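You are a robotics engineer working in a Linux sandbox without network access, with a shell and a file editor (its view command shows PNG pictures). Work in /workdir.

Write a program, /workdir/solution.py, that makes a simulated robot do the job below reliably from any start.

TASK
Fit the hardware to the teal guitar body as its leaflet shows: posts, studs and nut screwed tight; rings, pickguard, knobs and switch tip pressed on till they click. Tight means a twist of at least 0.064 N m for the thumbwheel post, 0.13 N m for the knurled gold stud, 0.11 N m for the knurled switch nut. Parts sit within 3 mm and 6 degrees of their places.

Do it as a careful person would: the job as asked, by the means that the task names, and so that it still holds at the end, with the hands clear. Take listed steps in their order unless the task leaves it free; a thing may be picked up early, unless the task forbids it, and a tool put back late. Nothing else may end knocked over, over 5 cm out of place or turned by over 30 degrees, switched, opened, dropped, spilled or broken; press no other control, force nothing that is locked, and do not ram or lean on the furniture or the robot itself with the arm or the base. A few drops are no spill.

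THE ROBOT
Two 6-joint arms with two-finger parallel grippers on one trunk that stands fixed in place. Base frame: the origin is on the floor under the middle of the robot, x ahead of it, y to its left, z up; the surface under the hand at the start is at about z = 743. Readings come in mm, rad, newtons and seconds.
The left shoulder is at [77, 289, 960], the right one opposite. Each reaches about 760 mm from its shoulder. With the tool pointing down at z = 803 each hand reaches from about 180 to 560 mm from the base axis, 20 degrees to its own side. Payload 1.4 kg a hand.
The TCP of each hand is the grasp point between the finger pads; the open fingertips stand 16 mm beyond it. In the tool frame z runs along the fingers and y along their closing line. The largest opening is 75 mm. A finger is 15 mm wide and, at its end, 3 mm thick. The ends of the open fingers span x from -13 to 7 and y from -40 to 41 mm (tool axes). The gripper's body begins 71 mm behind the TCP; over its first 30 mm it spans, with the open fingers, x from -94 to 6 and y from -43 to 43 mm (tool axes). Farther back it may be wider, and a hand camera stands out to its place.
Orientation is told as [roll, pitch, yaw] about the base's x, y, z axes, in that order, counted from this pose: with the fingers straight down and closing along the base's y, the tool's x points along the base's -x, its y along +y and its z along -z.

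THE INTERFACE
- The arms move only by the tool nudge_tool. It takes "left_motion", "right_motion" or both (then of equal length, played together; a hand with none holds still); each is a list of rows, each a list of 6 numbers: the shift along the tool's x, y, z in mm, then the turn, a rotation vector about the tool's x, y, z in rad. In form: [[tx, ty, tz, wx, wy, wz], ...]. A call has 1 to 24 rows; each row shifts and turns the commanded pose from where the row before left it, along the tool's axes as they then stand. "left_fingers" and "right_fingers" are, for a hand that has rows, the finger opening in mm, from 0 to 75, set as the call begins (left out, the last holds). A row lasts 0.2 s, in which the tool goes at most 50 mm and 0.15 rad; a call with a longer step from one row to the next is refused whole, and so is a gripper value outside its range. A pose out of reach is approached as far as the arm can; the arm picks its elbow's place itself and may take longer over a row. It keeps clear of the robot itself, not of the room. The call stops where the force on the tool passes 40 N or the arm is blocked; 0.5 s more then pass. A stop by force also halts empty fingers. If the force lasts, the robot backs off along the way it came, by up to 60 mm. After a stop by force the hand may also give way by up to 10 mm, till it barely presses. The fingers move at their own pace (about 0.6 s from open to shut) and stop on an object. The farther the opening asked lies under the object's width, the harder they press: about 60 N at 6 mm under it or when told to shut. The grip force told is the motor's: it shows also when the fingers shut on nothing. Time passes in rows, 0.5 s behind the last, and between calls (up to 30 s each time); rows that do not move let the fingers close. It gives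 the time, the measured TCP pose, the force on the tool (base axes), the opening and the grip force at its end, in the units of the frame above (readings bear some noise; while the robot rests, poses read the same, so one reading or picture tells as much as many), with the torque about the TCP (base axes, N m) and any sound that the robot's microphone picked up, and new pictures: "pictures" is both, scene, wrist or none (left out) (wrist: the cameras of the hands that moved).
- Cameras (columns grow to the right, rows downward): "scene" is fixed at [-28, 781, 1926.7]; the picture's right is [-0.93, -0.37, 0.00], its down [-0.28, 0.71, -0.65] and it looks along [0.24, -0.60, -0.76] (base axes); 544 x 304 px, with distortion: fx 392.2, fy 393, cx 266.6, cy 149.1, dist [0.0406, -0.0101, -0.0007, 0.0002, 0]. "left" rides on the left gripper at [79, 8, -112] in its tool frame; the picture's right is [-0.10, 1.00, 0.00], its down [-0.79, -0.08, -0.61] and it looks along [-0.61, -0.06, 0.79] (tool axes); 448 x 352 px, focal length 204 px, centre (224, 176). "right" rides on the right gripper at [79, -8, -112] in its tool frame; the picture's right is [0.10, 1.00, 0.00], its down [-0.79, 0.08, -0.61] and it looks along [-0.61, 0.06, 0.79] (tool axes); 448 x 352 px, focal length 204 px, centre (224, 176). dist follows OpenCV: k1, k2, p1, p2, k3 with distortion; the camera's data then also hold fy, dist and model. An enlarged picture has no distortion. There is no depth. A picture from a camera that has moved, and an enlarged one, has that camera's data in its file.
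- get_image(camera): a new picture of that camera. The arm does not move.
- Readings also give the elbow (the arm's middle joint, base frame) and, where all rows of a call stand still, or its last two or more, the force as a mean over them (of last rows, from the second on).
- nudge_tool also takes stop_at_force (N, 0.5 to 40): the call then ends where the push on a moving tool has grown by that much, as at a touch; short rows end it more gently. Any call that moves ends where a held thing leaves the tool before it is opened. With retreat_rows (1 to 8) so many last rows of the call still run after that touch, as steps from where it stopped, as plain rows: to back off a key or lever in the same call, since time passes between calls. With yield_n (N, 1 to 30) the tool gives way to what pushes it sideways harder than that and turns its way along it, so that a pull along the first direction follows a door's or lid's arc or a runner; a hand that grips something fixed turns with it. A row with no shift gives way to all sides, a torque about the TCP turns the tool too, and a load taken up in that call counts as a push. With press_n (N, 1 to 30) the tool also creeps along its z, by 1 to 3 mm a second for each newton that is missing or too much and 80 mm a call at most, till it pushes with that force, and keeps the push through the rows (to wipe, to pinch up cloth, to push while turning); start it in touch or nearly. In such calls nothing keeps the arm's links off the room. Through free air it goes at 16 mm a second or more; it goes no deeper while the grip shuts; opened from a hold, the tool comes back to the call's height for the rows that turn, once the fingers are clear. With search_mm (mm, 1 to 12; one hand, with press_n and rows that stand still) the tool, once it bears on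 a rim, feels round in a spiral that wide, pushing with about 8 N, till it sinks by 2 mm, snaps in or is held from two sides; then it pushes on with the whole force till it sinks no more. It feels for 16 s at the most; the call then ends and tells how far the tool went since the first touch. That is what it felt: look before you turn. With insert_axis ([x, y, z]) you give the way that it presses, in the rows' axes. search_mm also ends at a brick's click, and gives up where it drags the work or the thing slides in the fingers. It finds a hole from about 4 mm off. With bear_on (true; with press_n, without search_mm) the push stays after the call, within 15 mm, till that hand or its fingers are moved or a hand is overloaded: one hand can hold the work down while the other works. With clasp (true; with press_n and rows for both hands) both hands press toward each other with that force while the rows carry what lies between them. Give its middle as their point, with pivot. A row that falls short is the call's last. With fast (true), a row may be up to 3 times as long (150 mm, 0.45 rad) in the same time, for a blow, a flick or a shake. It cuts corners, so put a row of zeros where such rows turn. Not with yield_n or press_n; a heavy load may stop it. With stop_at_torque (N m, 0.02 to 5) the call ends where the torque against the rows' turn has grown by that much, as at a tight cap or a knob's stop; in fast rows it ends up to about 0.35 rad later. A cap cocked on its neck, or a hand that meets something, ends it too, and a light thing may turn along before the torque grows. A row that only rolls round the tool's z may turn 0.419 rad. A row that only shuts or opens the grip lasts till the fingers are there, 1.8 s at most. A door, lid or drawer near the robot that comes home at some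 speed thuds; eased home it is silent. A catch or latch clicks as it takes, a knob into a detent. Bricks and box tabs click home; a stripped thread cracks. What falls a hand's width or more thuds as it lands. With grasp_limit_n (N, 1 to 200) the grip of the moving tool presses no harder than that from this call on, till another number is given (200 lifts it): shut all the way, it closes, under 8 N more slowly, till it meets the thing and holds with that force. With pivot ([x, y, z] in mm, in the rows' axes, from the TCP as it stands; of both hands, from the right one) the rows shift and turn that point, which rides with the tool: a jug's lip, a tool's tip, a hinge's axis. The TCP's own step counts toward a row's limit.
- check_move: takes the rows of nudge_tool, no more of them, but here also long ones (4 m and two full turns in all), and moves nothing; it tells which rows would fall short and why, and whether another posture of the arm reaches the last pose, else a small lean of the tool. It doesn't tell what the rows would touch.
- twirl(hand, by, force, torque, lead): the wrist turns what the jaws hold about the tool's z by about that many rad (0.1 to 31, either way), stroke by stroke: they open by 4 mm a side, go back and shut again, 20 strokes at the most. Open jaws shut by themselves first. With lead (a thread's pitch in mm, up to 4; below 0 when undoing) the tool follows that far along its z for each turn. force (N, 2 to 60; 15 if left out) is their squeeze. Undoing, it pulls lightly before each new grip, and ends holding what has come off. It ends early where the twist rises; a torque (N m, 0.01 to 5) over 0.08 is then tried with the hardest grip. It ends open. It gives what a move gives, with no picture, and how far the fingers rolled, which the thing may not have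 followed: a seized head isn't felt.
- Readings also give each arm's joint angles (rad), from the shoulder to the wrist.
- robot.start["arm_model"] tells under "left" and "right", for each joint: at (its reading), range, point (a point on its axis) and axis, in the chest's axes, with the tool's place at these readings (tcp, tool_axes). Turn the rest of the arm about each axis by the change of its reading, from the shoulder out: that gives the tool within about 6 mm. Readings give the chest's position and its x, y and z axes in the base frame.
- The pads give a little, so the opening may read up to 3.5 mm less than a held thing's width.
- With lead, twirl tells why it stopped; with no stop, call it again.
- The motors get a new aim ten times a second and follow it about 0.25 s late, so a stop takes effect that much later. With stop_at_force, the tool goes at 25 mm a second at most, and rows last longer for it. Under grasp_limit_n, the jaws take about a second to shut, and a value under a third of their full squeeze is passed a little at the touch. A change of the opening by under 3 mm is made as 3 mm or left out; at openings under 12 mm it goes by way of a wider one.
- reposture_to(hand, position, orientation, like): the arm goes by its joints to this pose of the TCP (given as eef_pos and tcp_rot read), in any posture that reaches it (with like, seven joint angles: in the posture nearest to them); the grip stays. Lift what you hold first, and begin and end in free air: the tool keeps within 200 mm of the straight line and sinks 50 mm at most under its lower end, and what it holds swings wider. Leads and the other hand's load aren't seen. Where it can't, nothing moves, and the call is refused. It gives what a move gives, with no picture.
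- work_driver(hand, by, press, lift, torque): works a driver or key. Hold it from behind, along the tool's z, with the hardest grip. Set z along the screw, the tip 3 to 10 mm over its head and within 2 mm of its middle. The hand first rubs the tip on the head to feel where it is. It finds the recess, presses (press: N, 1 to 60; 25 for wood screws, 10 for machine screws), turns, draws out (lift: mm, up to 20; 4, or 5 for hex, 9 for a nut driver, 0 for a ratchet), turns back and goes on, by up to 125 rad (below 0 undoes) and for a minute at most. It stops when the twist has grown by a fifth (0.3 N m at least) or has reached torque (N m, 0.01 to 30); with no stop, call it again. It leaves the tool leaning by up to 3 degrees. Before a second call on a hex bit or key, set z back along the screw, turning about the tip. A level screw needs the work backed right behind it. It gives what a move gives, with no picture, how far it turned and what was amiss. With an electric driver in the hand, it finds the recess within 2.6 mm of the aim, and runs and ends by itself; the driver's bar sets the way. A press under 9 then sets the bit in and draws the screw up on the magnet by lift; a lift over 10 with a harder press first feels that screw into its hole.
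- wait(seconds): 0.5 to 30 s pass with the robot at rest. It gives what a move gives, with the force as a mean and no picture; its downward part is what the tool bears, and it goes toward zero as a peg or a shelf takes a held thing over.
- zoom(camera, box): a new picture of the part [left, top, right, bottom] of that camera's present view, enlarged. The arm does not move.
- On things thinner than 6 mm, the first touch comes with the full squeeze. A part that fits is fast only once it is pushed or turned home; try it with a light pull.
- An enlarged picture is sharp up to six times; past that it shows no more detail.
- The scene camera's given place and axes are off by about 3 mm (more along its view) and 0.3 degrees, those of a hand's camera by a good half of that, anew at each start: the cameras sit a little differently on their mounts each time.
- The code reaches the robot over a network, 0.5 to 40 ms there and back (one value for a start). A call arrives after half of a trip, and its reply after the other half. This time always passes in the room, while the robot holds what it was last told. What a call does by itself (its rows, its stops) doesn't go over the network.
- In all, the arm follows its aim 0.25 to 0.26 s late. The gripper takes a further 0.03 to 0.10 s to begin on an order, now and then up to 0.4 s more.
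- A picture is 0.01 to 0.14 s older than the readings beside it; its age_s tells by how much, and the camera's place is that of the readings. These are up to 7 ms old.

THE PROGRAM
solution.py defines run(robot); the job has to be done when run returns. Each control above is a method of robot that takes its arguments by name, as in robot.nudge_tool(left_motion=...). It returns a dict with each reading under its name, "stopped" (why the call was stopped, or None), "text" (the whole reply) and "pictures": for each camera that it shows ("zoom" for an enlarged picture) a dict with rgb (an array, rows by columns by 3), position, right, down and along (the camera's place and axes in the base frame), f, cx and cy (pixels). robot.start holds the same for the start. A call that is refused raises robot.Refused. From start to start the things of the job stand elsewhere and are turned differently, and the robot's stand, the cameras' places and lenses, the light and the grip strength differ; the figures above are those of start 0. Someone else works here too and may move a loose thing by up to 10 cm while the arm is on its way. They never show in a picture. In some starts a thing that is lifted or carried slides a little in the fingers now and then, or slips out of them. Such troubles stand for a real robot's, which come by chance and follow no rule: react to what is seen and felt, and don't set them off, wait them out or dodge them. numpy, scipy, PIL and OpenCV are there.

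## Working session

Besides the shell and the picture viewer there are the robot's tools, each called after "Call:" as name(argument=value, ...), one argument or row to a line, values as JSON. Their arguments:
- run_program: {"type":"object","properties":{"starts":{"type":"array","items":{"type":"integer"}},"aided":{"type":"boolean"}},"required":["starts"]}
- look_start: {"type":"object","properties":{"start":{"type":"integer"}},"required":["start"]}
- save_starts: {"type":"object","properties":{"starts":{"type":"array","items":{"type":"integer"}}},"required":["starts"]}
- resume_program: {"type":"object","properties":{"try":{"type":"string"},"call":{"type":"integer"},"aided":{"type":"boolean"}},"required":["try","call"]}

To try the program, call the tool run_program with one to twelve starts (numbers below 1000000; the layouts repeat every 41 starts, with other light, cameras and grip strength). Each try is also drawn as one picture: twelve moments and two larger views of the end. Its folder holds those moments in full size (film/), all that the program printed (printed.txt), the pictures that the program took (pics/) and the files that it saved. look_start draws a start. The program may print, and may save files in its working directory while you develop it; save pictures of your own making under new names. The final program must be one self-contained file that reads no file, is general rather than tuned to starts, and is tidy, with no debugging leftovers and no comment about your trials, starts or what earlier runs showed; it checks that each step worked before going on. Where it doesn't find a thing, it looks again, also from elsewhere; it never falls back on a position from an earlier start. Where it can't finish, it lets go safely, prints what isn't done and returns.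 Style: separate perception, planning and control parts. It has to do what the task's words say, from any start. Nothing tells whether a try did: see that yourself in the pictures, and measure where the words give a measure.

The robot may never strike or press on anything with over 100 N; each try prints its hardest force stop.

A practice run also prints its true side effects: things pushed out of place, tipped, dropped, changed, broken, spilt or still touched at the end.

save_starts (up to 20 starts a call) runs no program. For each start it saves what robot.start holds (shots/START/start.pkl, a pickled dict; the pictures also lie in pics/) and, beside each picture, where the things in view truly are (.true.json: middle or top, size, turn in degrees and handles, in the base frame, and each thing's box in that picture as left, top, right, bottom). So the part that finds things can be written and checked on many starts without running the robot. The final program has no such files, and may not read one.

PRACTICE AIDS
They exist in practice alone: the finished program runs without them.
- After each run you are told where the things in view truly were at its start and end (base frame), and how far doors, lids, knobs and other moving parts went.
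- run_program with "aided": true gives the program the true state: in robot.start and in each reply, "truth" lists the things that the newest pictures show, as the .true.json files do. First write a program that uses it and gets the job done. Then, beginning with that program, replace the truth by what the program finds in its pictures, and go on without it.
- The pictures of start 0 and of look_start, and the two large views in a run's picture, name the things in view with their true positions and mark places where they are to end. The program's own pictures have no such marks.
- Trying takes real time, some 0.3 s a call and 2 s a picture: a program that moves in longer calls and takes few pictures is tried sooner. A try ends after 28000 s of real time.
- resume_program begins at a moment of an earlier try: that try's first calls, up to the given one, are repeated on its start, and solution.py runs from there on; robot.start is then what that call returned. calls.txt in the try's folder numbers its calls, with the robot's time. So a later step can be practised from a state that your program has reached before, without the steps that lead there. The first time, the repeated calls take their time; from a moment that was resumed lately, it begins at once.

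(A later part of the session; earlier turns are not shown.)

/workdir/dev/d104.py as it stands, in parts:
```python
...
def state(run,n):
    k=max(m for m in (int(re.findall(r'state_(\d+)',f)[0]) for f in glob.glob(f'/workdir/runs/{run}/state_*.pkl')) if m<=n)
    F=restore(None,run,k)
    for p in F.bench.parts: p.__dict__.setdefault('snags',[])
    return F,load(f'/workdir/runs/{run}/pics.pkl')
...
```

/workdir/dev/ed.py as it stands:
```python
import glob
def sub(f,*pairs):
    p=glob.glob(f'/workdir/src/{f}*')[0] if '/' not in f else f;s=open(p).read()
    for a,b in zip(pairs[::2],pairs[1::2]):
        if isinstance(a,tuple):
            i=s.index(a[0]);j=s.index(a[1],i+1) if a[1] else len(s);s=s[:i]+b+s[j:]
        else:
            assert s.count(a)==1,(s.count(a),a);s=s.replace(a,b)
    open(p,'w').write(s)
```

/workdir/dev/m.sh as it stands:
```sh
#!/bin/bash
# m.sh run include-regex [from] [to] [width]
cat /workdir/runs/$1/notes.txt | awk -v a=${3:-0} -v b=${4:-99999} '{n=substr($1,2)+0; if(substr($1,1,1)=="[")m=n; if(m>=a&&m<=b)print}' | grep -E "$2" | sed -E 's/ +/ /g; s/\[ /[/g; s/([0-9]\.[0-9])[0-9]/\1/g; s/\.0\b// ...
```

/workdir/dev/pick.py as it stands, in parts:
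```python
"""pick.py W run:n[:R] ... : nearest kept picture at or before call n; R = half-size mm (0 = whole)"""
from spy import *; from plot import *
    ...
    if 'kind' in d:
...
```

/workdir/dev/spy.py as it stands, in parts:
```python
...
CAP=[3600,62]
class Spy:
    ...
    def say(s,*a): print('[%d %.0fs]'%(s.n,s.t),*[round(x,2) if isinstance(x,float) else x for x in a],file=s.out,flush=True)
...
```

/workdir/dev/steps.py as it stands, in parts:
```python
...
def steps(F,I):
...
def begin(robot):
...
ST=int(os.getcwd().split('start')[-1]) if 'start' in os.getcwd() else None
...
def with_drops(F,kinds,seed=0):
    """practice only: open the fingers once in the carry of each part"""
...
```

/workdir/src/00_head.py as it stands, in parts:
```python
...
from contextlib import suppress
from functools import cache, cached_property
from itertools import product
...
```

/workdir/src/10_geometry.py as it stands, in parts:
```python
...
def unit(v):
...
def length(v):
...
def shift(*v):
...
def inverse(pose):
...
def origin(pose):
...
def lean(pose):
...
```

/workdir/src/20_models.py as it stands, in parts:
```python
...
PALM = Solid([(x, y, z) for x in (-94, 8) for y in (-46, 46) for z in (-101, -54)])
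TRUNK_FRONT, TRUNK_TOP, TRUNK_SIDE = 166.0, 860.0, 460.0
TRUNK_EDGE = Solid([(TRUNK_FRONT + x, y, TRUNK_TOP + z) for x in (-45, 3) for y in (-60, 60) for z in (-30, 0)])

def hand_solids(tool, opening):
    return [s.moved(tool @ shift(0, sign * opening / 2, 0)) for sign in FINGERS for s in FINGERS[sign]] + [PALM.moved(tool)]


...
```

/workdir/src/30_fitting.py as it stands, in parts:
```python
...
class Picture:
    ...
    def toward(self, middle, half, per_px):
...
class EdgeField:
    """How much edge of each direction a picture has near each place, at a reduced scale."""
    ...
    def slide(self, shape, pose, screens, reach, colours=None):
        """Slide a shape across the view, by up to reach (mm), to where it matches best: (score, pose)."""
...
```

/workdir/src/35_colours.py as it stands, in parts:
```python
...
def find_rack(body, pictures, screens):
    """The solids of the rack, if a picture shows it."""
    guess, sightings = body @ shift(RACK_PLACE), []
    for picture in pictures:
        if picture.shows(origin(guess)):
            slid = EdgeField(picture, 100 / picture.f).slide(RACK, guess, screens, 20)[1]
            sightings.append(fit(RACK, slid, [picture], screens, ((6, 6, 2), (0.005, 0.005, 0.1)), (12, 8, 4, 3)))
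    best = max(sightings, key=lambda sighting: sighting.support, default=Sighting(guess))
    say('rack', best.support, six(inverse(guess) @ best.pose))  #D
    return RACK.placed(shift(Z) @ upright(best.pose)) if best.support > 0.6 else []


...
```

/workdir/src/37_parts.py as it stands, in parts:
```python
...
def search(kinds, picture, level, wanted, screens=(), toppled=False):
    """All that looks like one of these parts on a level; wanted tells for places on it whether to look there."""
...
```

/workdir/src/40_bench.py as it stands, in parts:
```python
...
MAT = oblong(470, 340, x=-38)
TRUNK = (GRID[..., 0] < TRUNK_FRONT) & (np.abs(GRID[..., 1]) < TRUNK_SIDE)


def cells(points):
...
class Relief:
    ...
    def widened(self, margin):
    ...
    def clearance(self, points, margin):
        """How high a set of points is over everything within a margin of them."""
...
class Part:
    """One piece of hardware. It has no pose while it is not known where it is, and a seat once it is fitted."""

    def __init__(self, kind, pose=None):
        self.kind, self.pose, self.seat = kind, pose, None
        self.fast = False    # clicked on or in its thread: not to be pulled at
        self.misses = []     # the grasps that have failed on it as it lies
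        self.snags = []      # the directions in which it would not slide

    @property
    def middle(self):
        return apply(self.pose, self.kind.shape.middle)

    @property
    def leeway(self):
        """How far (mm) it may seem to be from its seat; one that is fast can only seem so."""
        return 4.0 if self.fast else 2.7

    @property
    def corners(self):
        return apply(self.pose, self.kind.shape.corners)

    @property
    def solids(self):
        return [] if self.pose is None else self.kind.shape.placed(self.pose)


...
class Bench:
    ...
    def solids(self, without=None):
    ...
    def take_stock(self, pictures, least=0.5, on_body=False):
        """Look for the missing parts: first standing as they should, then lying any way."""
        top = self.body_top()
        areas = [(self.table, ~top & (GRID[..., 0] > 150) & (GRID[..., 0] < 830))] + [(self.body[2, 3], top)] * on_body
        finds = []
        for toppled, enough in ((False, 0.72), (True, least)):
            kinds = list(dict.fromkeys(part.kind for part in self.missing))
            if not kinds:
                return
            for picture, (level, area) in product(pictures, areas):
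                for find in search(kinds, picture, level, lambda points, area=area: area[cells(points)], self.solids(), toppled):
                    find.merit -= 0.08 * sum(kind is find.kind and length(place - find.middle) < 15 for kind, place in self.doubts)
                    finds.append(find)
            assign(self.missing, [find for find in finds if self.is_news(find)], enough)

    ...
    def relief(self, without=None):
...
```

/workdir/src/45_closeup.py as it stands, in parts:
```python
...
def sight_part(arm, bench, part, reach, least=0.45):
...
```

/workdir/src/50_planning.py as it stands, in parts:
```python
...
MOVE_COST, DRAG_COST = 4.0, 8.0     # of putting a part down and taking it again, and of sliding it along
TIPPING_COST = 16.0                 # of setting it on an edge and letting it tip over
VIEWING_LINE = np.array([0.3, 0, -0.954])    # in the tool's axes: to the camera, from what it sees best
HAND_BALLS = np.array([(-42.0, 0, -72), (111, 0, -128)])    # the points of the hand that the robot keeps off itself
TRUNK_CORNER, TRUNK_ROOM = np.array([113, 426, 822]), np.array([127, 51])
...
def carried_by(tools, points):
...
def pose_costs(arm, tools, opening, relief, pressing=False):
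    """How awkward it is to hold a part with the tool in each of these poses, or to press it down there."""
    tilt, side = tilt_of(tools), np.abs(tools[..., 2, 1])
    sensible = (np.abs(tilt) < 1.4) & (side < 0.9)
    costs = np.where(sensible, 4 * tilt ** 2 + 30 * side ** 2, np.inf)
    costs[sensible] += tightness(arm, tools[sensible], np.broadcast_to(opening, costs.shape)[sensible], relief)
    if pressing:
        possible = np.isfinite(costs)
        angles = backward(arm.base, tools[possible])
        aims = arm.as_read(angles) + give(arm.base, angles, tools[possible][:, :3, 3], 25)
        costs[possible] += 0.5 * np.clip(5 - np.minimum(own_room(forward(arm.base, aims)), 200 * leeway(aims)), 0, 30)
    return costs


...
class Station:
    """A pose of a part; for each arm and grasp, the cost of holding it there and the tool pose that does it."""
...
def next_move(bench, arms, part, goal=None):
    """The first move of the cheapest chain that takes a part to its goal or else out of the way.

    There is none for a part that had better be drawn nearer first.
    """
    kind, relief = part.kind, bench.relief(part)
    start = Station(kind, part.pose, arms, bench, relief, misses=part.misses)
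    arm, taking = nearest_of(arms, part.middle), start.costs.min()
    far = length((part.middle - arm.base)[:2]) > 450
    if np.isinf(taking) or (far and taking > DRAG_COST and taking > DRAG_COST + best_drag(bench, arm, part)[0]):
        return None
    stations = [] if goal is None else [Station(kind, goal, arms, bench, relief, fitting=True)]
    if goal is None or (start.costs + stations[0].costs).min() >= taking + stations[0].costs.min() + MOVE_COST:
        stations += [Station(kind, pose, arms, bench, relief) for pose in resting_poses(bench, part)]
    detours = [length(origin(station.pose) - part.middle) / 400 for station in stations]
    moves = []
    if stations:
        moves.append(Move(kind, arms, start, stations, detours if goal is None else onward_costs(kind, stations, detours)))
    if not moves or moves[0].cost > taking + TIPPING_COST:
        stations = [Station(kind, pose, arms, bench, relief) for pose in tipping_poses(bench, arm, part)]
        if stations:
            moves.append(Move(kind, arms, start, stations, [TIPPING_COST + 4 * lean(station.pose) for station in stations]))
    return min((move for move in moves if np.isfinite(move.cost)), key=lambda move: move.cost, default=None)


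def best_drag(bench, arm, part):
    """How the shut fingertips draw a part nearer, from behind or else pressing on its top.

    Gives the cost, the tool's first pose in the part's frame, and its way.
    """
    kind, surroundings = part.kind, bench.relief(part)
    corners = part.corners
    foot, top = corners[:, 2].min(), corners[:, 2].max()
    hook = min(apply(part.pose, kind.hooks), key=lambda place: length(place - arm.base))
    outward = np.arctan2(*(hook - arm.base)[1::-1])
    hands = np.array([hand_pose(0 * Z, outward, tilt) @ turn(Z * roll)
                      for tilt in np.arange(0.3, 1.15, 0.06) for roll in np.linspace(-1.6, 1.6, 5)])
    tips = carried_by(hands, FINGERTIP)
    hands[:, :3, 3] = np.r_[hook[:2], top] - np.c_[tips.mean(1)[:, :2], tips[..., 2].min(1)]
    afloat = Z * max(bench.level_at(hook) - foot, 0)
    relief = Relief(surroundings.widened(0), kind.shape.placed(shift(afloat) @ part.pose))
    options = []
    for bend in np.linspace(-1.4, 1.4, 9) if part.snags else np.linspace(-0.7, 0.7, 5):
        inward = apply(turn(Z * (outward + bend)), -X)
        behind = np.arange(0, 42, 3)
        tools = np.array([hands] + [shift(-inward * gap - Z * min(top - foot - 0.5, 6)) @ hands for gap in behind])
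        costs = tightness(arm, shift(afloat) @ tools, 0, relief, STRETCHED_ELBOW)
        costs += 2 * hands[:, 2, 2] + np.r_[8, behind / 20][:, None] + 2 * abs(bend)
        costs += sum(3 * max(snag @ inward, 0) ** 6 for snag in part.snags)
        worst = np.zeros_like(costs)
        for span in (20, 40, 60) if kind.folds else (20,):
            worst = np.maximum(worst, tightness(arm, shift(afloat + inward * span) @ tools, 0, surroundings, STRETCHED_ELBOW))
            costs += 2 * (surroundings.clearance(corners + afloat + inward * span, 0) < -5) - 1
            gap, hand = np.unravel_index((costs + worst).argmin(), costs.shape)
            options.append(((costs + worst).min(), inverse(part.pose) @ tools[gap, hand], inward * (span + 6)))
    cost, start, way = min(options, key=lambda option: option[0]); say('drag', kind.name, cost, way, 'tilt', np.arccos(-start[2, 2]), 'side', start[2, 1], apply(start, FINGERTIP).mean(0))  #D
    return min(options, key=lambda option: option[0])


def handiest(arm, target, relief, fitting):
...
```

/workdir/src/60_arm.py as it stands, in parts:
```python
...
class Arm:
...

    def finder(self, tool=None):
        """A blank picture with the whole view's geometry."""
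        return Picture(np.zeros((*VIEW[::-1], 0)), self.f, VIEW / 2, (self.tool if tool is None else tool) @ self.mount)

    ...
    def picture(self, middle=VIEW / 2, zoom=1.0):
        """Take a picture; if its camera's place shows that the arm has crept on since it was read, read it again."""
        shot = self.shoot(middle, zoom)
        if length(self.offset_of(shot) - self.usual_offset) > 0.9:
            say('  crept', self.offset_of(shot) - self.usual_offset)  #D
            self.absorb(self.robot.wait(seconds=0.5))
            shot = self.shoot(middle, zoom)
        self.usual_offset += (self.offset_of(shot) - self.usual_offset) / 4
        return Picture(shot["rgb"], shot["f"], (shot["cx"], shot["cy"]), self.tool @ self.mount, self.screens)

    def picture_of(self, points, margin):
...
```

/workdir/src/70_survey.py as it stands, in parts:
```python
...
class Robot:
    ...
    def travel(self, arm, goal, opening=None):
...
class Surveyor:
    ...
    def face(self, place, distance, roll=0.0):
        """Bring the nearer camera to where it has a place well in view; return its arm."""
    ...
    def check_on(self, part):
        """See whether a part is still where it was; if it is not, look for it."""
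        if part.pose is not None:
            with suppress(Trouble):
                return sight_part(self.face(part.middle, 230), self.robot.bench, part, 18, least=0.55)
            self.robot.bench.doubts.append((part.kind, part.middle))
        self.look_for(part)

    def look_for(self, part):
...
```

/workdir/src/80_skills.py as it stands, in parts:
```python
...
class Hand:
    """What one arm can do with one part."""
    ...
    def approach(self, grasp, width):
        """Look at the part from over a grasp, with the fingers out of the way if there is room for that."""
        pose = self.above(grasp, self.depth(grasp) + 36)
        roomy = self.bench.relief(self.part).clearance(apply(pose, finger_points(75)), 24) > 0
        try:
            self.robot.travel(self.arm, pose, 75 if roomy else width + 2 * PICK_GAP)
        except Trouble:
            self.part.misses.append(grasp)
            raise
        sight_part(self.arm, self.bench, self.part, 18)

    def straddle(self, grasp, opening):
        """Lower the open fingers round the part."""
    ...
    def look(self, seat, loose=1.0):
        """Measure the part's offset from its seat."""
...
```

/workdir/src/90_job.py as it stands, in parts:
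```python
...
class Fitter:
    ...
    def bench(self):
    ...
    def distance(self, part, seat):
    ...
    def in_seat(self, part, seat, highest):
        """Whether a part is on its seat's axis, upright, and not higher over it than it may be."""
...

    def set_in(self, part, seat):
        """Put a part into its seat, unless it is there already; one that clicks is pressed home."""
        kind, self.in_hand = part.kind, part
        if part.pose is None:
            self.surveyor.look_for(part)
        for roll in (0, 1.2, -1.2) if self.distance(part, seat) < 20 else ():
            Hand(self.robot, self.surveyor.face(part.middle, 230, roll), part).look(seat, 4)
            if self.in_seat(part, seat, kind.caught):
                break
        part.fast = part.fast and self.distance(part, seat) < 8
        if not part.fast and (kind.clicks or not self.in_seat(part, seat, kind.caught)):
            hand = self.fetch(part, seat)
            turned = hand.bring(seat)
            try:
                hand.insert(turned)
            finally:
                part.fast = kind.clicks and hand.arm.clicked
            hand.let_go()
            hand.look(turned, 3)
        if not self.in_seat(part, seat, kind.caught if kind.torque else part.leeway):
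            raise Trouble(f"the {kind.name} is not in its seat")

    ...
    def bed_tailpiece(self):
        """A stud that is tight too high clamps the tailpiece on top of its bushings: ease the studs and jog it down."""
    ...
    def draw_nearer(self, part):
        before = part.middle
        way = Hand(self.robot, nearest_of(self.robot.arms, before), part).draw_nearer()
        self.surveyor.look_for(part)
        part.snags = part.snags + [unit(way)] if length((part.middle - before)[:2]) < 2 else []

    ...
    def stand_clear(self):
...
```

View /workdir/v/a.png

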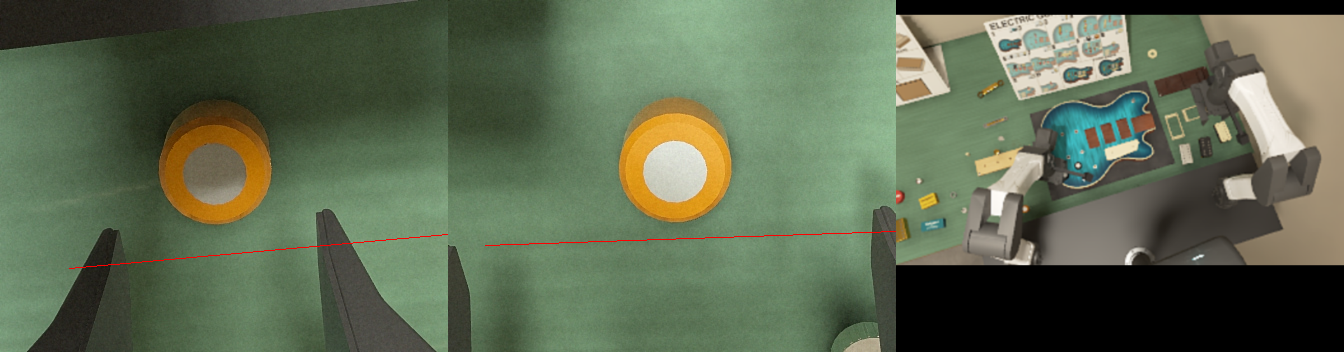

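```bash
cd /workdir/dev && grep -n '=====' ../runs/036_start1/notes.txt; ./m.sh 036_start1 'plan|DROP|down|TROUB|part sup|seated| at |MISS|pressed|assigned' 185 305 170 | tail -42
```

```text
38:[126 114s] ===== 8 cream humbucker
122:[214 216s] ===== 7 silver humbucker
177:[280 305s] ===== 6 black humbucker
[208 212s] pressed 4 [-0 0.2 6.2] [] [-0.6 0.7 -0.4 0.2 0.2 0]
[211 214s] at [-0.3 0 0.1 0 0.2 0] F [-2.5 -0.4 1.3] open 36.3
[214 216s] seated 0.9 [-0.3 -0 -0.2 -0 -0 0]
[214 216s] part sup 0.9 hue 0.9 merit 0.9 moved [0 -0 -0.3] lean 0 z 771.2
[214 216s] at [-0.2 -0 -0.2 -0 -0.1 0] F [0. -0.6 -1. ] open 54.3
[214 216s] plan silver humbucker n 163 total 17 pick 9 put 3.6 right w 69 tilt 0.5 0.5 side -0 0 lean 0 0 from [237.4 -521.5 739.2 ] to 105 [286. -376. 740] mins [inf 8.2
[217 222s] part sup 0.7 hue 1 merit 0.7 moved [-2.1 1.6 -0.5] lean 0 z 738.6
[217 222s] plan silver humbucker n 163 total 16.9 pick 8.9 put 3.6 right w 69 tilt 0.5 0.5 side -0 0 lean 0 0 from [235.3 -519.4 738.6] to 105 [286. -376. 740] mins [inf 
[219 225s] part sup 0.7 hue 1 merit 0.7 moved [0.4 -0 0.9] lean 0 z 739.6
[223 228s] part sup 0.6 hue 1 merit 0.6 moved [-0 0.5 -0.2] lean 0 z 739.3
[232 244s] down [-0.1 -8.7 -1 -2.5 0 0.1] [0.4 46.2 5.2 -11.8 2.6 -0.9] [5.7 8.4 4.1 4 13.8 6.6 ]
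[235 247s] part sup 0.7 hue 1 merit 0.7 moved [0.5 0.6 -2.2] lean 0 z 737.1
[235 247s] plan silver humbucker n 1 total 0 pick 0 put 0 right w 37 tilt -0 -0 side -0 -0 lean 0 0 from [279.3 -371 737.1] to 0 [370.3 -115.1 771.3] mins [inf 0.]
[238 253s] part sup 0.9 hue 1 merit 0.9 moved [0.3 -2.4 0.2] lean 0 z 737.3
[238 253s] plan silver humbucker n 1 total 0 pick 0 put 0 right w 37 tilt 0 -0 side -0 -0 lean 0 0 from [279.7 -373.5 737.3] to 0 [370.3 -115.1 771.3] mins [inf 0.]
[240 255s] part sup 0.9 hue 1 merit 0.9 moved [0.8 0 0.3 ] lean 0 z 737.6
[243 257s] part sup 0.8 hue 1 merit 0.8 moved [-0.2 0.2 -0.1] lean 0 z 737.4
[247 264s] DROP silver humbucker [368.6 -114.5 814.2]
[249 266s] TROUBLE test drop [('fit_part', 112), ('set_in', 88), ('bring', 39), ('bring', 169), ('travel', 16), ('move', 30), ('follow', 37)]
[256 274s] part sup 0.8 hue 0 merit 0.4 moved [-4.5 -1.2 -37.1] lean 3.1 z 802.8
[267 277s] assigned silver humbucker 0.8 [368.6 -115.1 792] 0.2
[271 293s] seated 0.6 [0 -1.8 5.7 -6.5 -0.6 -1]
[271 293s] part sup 0.6 hue 1 merit 0.5 moved [3 0.5 -1.9] lean 0.1 z 778.6
[271 293s] at [0 -1.8 5.7 -1 10.2 178.6] F [-0.3 0.1 0.7] open 75
[275 298s] seated 0.8 [-0.7 -2 4.7 -6.3 -0.1 -1.5]
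[275 298s] part sup 0.8 hue 1 merit 0.7 moved [-0.3 0.7 -0.9] lean 0.1 z 778
[275 298s] at [-0.7 -2 4.7 -0.2 9.9 178.2] F [2.3 0.9 0.9] open 75
[280 305s] seated 0.7 [1 -0.2 1.9 -4.4 -1.3 1.4]
[280 305s] part sup 0.7 hue 1 merit 0.5 moved [1.5 -1.4 -2.8] lean 0 z 774.9
[280 305s] at [1 -0.2 1.9 2 -6.8 -178.4] F [-0.4 -0.5 0.3] open 75
[280 305s] plan black humbucker n 181 total 8.3 pick 6.4 put 1.9 right w 37 tilt -0 -0 side 0 0 lean 0 0 from [220 -425.3 739.5] to 0 [368 -58.1 773.6] mins [inf 2.9]
[283 312s] part sup 0.8 hue 1 merit 0.8 moved [-1.6 2.4 -1.3] lean 0 z 738.2
[283 312s] plan black humbucker n 181 total 8.6 pick 6.7 put 1.9 right w 37 tilt -0 -0 side -0 0 lean 0 0 from [218.3 -422.8 738.2] to 0 [368 -58.1 773.6] mins [inf 2.9]
[285 316s] part sup 0.8 hue 1 merit 0.8 moved [0.3 -0.1 0.2] lean 0 z 738.5
[288 318s] part sup 0.8 hue 1 merit 0.8 moved [-0 -0.1 0.1] lean 0 z 738.7
[290 321s] TROUBLE the right arm: stopped in row 5 (right hand): the held thing left the tool; the commanded pose is now the measured one [('fit_part', 112), ('set_in', 8
[298 335s] part sup 0.9 hue 1 merit 0.9 moved [2.5 -2 -16.1] lean 0 z 738.1
[298 335s] plan black humbucker n 181 total 8.1 pick 6.2 put 1.8 right w 37 tilt -0 -0 side -0 0 lean 0 0 from [220.7 -424.5 738.1] to 0 [369.8 -58.5 773.2] mins [inf 2.8
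[301 341s] part sup 0.8 hue 1 merit 0.8 moved [-0.6 0.7 0.4] lean 0 z 738.6
[301 341s] plan black humbucker n 181 total 8.2 pick 6.4 put 1.8 right w 37 tilt -0 -0 side -0 0 lean 0 0 from [220.1 -423.8 738.6] to 0 [369.8 -58.5 773.2] mins [inf 2.9
[303 345s] part sup 0.8 hue 1 merit 0.8 moved [0 0.8 -0] lean 0 z 738.5
[305 346s] part sup 0.8 hue 1 merit 0.8 moved [-0.3 -0.4 -0.3] lean 0 z 738.2
```

```bash
cd /workdir/dev && ./m.sh 036_start12 'drag|assigned' 290 460 170; cat > d117.py <<'EOF'
from d104 import *
F,P=state('036_start12',353);b=F.bench
for n in (320,353):
    d=[d for d in P if d['n']<=n and d['tag']=='part' and d['kind']==STUD.name][-1]
    p=[p for p in b.parts if p.kind is STUD][0];p.pose=d['pose'];r=b.relief(p)
    print(p.middle,lean(p.pose),b.table,r.widened(0)[cells(p.middle)],r.widened(12)[cells(p.middle)])
    s=Station(STUD,p.pose,F.robot.arms,b,r);print(s.costs.min(1));m=next_move(b,F.robot.arms,p,b.body@STEPS[3][1])
EOF
python d117.py 2>&1 | cut -c1-250 | head -c 2000;  RUN=036 python pick.py 370 12:320:50 12:353:50 12:421:50 12:560:50
```

```text
[312 336s] assigned gold stud 0.8 [479.7 314.4 748] 1.2
[316 343s] drag gold stud -0.3 [-25.9 -0.8 0. ] tilt 0.9 side 0.8 [-10 -0.4 3.7]
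[320 350s] drag gold stud -0.3 [-25.9 -0.7 0. ] tilt 0.9 side 0.8 [-10.4 -0.6 3.9]
[350 380s] assigned gold stud 0.7 [476.2 312.5 750.5] 1.6
[350 380s] drag gold stud -0.4 [-25.9 -0.7 0. ] tilt 1.3 side 0.9 [-2.7 -0 3.7]
[353 394s] drag gold stud -0.4 [-25.9 -0.6 0. ] tilt 1.3 side 0.9 [-3 -0 3.8]
[383 419s] assigned gold stud 0.7 [476 312.6 750] 1.6
[383 419s] drag gold stud 1.5 [-19.3 -17.3 0. ] tilt 1.3 side 0.9 [-2.7 -5.9 5.9]
[386 432s] drag gold stud 1.5 [-19.4 -17.2 0. ] tilt 1.3 side 0.9 [-2.8 -6 6]
[418 458s] assigned gold stud 0.6 [476.6 303.7 748.1] 1.6
[418 458s] drag gold stud -0.4 [-26. -0.2 0. ] tilt 1.3 side 0.9 [-2.8 0.4 3.8]
[421 471s] drag gold stud -0.4 [-26. -0.1 0. ] tilt 1.3 side 0.9 [-3.2 0.3 3.8]
[451 496s] assigned gold stud 0.7 [476.3 306.4 749.8] 1.6
[451 496s] drag gold stud -0.3 [-26. -0.4 0. ] tilt 1.3 side 0.7 [-3.3 0.4 0.6]
[454 506s] drag gold stud -0.4 [-26. -0.3 0. ] tilt 1.3 side 0.9 [-3 0.5 3.8]
[477.52 311.21 749.86] 1.2297433580359558 740.2287891856537 740.22876 740.22876
[inf inf]
[474.01 310.48 751.89] 1.6171075623752138 740.2287891856537 740.22876 753.72876
[inf inf]
```

View /workdir/v/a.png

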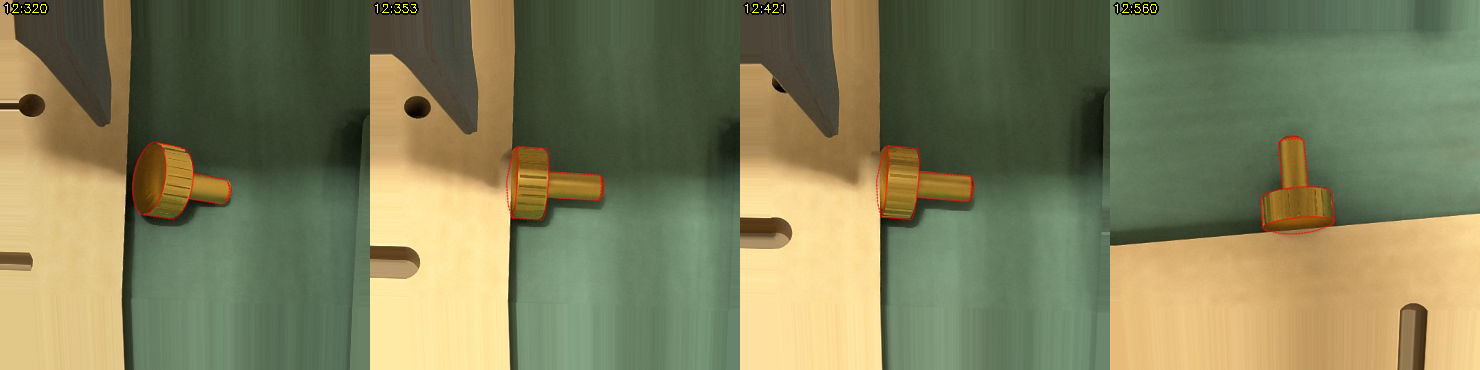

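```bash
cd /workdir/dev && cat > e98.py <<'EOF'
from ed import sub
sub('00','from functools','from copy import copy\nfrom functools')
sub('20',('TRUNK_FRONT, TRUNK_TOP','\n\ndef hand_solids'),'')
sub('40','''TRUNK = (GRID[..., 0] < TRUNK_FRONT) & (np.abs(GRID[..., 1]) < TRUNK_SIDE)
''','''TRUNK, TRUNK_TOP = (GRID[..., 0] < 166) & (np.abs(GRID[..., 1]) < 460), 860.0
''','''            for picture, (level, area) in product(pictures, areas):
                for find in search(kinds, picture, level, lambda points, area=area: area[cells(points)], self.solids(), toppled):
                    find.merit -= 0.08 * sum(kind is find.kind and length(place - find.middle) < 15 for kind, place in self.doubts)
                    finds.append(find)
''','''            for picture, (level, area) in product(pictures, areas):
                for find in search(kinds, copy(picture), level, lambda at, area=area: area[cells(at)], self.solids(), toppled):
                    find.merit -= 0.08 * sum(kind is find.kind and length(place - find.middle) < 15 for kind, place in self.doubts)
                    finds.append(find)
''')
sub('35','''            slid = EdgeField(picture, 100 / picture.f).slide(RACK, guess, screens, 20)[1]
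            sightings.append(fit(RACK, slid, [picture],''','''            view = picture.toward(origin(guess), 135, 0.45)
            slid = EdgeField(view, 0.15).slide(RACK, guess, screens, 20)[1]
            sightings.append(fit(RACK, slid, [view],''')
sub('60',('''    @property
    def screens''','    def finder'),'','self.tool @ self.mount, self.screens)','''self.tool @ self.mount,
                       hand_solids(self.tool, self.opening))''')
sub('50','''    costs = np.where(sensible, 4 * tilt ** 2 + 30 * side ** 2, np.inf)
''','''    blind = TRUNK[cells(carried_by(tools, SIGHT_POINT)[..., 0, :])]
    costs = np.where(sensible, 4 * tilt ** 2 + 30 * side ** 2 + 1.5 * blind, np.inf)
''','''HAND_BALLS =''','''SIGHT_POINT = np.array([(59.0, 0, -81)])     # on the camera's line of sight to the fingertips
HAND_BALLS =''',
'''TIPPING_COST = 16.0 ''','''FAR = 450.0                         # from an arm's base: a part beyond this may be hard to reach
TIPPING_COST = 16.0 ''','[:2]) > 450','[:2]) > FAR',
'"""How the shut fingertips draw a part nearer, from behind or else pressing on its top.','"""How the shut fingertips slide a part nearer or into the open, from behind or else pressing on its top.',
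'''for tilt in np.arange(0.3, 1.15, 0.06) for''','''for tilt in np.arange(0.3 * far, 1.15, 0.06) for''',
'''    outward = np.arctan2(*(hook - arm.base)[1::-1])
''','''    outward, far = np.arctan2(*(hook - arm.base)[1::-1]), length((part.middle - arm.base)[:2]) > FAR
    widest = min(2 + 2 * len(part.snags) // 3 + bool(part.snags), 8) if far else 8
''',
'''    for bend in np.linspace(-1.4, 1.4, 9) if part.snags else np.linspace(-0.7, 0.7, 5):
''','''    for bend in 0.35 * np.arange(-widest, widest + 1):
''','+ 2 * abs(bend)','+ (2 if far else 0.5) * abs(bend)',
'''            costs += 2 * (surroundings.clearance(corners + afloat + inward * span, 0) < -5) - 1
            gap, hand = np.unravel_index((costs + worst).argmin(), costs.shape)
            options.append(((costs + worst).min(), inverse(part.pose) @ tools[gap, hand], inward * (span + 6)))
''','''            costs += 2 * (surroundings.clearance(corners + afloat + inward * span, 0) < -5) - 1
            totals = costs + worst
            if widest > 2:
                totals += min(Station(kind, shift(inward * span) @ part.pose, [arm], bench, surroundings).costs.min(), 12) - 6
            gap, hand = np.unravel_index(totals.argmin(), totals.shape)
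            options.append((totals.min(), inverse(part.pose) @ tools[gap, hand], inward * (span + 6)))
''')
sub('50','widest = min(2 + 2 * len(part.snags) // 3 + bool(part.snags), 8) if far else 8','widest = 2 if far and not part.snags else 8')
sub('80','''            self.robot.travel(self.arm, pose, 75 if roomy else width + 2 * PICK_GAP)
''','''            self.robot.travel(self.arm, pose, 75 if roomy else width + 2 * PICK_GAP)
            sight_part(self.arm, self.bench, self.part, 18)
''','''            raise
        sight_part(self.arm, self.bench, self.part, 18)
''','''            raise
''')
sub('70','''            self.robot.bench.doubts.append((part.kind, part.middle))
''','''            self.robot.bench.doubts.append((part.kind, part.middle))
            del part.misses[-1:]
''')
sub('90',('        for roll in (0, 1.2, -1.2) if self','        part.fast = part.fast and'),'''        seated = self.distance(part, seat) < 20 and self.looks_seated(part, seat)
''','(kind.clicks or not self.in_seat(part, seat, kind.caught))','(kind.clicks or kind in HUMBUCKERS or not seated)',
'''    def set_in(self''','''    def looks_seated(self, part, seat):
        """Whether a first look, or else both of two more from other sides, show a part in its seat."""
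        def agrees(roll):
            Hand(self.robot, self.surveyor.face(part.middle, 230, roll), part).look(seat, 4)
            return self.in_seat(part, seat, part.kind.caught)

        return agrees(0) or (agrees(1.2) and agrees(-1.2))

    def set_in(self''','length((part.middle - before)[:2]) < 2 else','(part.middle - before) @ unit(way) < 2.5 else')
EOF
python e98.py; python d116.py 2>&1 | head -c 600;  cat >> d117.py <<'EOF'
    t=time.time();best_drag(b,F.robot.left,p);print(time.time()-t)
EOF
python d117.py 2>&1 | cut -c1-250 | head -c 2000; ./m.sh 036_start7 'plan|DROP|down|TROUB|take|assigned|closed' 125 260 170 | head -40
```

```text
import ['113', '60']
pics ['147', '93']
stock ['232', '142']
chart ['261', '199']
del ['261', '199']
plan ['261', '199']
plan ['261', '199']
plan ['261', '199']
[477.52 311.21 749.86] 1.2297433580359558 740.2287891856537 740.22876 740.22876
[inf inf]
drag gold stud -6.9 [ 13.72 -22.08   0.  ] tilt 1.23 side -0.06 [ -3.26 -18.74  24.17]
2.386350154876709
[474.01 310.48 751.89] 1.6171075623752138 740.2287891856537 740.22876 753.72876
[inf inf]
drag gold stud -6.64 [19.6  17.08  0.  ] tilt 1.14 side -0.01 [-6.75 11.17 26.65]
2.142078399658203
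[128 118s] assigned thumbwheel post 0.8 [622.4 135.2 755.2] 0
[128 118s] assigned thumbwheel post 0.8 [376.8 66.9 756.6] 0
[128 118s] assigned tailpiece 0.9 [545.9 264.5 746.8] 0
[128 118s] assigned gold stud 0.9 [410.2 208 753.7] 0
[128 118s] assigned gold stud 1 [547.2 75.6 750.1] 0
[128 118s] assigned bridge 0.8 [412.6 325.9 745.7] 0
[128 118s] assigned black humbucker 0.8 [362.7 -571.1 750.9] 0
[128 118s] assigned silver humbucker 0.9 [369.3 -472 748.9] 0
[128 118s] assigned cream humbucker 0.8 [363.1 -652.4 752.4] 0
[128 118s] assigned pickup ring 1 [484.7 -558.6 746] 0
[128 118s] assigned pickup ring 0.9 [469.6 -632.3 746.4] 0
[128 118s] assigned pickup ring 0.9 [468.8 -473.9 744.1] 0
[128 118s] assigned pickguard 1 [580.3 -515.4 756.1] 0
[128 118s] assigned black knob 0.9 [306.1 258.1 748] 0
[128 118s] assigned black knob 0.8 [287.8 75.2 748.2] 0
[128 118s] assigned amber knob 0.9 [613.1 66.9 747. ] 0
[128 118s] assigned amber knob 0.9 [402. 164.9 748] 0
[128 118s] assigned switch nut 0.8 [558.2 130.8 740.2] 0
[128 118s] assigned switch tip 0.9 [682 127.8 746.9] 0
[128 118s] assigned switch plate 0.9 [544 -509.3 745.4] 0.5
[128 118s] plan tailpiece n 1 total 3.9 pick 0.4 put 3.5 left w 17.2 tilt 0.3 0.3 side -0 0 lean 0 0 from [545.8 264.6 739.8] to 0 [459.8 -72.7 784.9] mins [0 inf]
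[133 156s] TROUBLE the tailpiece is not where it was [('fit_part', 112), ('set_in', 87), ('fetch', 168), ('approach', 193), ('approach', 49), ('sight_part', 29), ('adopt'
[156 181s] assigned tailpiece 0.8 [563 206.5 743.4] 0
[156 181s] plan tailpiece n 1 total 4.2 pick 0.6 put 3.6 left w 17.2 tilt 0.3 0.3 side 0 0 lean 0 0 from [563 206.5 736.4] to 0 [461.3 -72.7 784.2] mins [0 inf]
[159 187s] plan tailpiece n 1 total 4.2 pick 0.5 put 3.6 left w 17.2 tilt 0.3 0.3 side -0 0 lean 0 0 from [561.7 205 737.1 ] to 0 [461.3 -72.7 784.2] mins [0 inf]
[161 189s] take 18.5 [-0.7 -0.1 -3.4] [0.1 0.2 1.4]
[168 194s] take 0 [-0.9 0.3 -0.8] [2.1 -0.2 0.3]
[169 195s] closed 17.2 8.7 23.2 [0.3 0 -0.2]
[172 201s] DROP tailpiece [491.8 8.6 810.8]
[174 203s] TROUBLE test drop [('fit_part', 112), ('set_in', 88), ('bring', 39), ('bring', 169), ('travel', 16), ('move', 30), ('follow', 37)]
[196 229s] assigned tailpiece 0.7 [509.3 37.2 746.9] 0.1
[196 229s] plan tailpiece n 73 total 7.7 pick 1.6 put 6.1 left w 17.2 tilt 0.4 0.4 side -0.1 0 lean 0.1 0 from [509.4 36.4 739.9] to 0 [461.1 -72.8 784.2] mins [1.2 3.1]
[199 240s] plan tailpiece n 73 total 6.4 pick 1.8 put 4.6 left w 17.2 tilt 0.3 0.3 side -0 0 lean 0 0 from [505.7 37.3 739.7] to 0 [461.1 -72.8 784.2] mins [1.1 2.6]
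[202 244s] plan tailpiece n 73 total 6.4 pick 1.8 put 4.6 left w 17.2 tilt 0.3 0.3 side -0 0 lean 0 0 from [506.4 36.3 740.4] to 0 [461.1 -72.8 784.2] mins [1.1 2.6]
[205 247s] take 19 [-0.6 0.2 -1.6] [-1.7 0.4 -0.1]
[212 252s] take 0 [-2.6 2 -5.1] [-0.5 -0.2 3.6]
[218 256s] take 0 [-2.7 2 -5] [-2.3 1.4 3.6]
[224 260s] take 0 [-2.9 2 -4.9] [-1.9 0.5 3.2]
[224 260s] TROUBLE the fingers do not get round the tailpiece [('fit_part', 112), ('set_in', 87), ('fetch', 173), ('take', 89), ('seize', 79), ('straddle', 65)]
[236 283s] plan tailpiece n 73 total 8.4 pick 4.4 put 4 left w 17.2 tilt 0.3 0.3 side -0 0 lean 0 0 from [506.9 36.7 738.4] to 0 [461.7 -77.3 784.1] mins [1.1 2.9 ]
```

```bash
cd /workdir && cat dev/head.txt - > solution.py <<'EOF'
from steps import *
def work(robot):
    CAP[:]=3200,62
    F=begin(robot)
    if ST==13: steps(F,[2,3,4]);say('BED');F.bed_tailpiece()
    elif ST==12: with_drops(F,None);steps(F,[2,3,4,13,14,15,16])
    elif ST==5: with_drops(F,None,100);steps(F,[15,16,0,1,2,3,4,5])
    else: steps(F,range(20))
    F.stand_clear()
EOF
```

```text
(no output)
```

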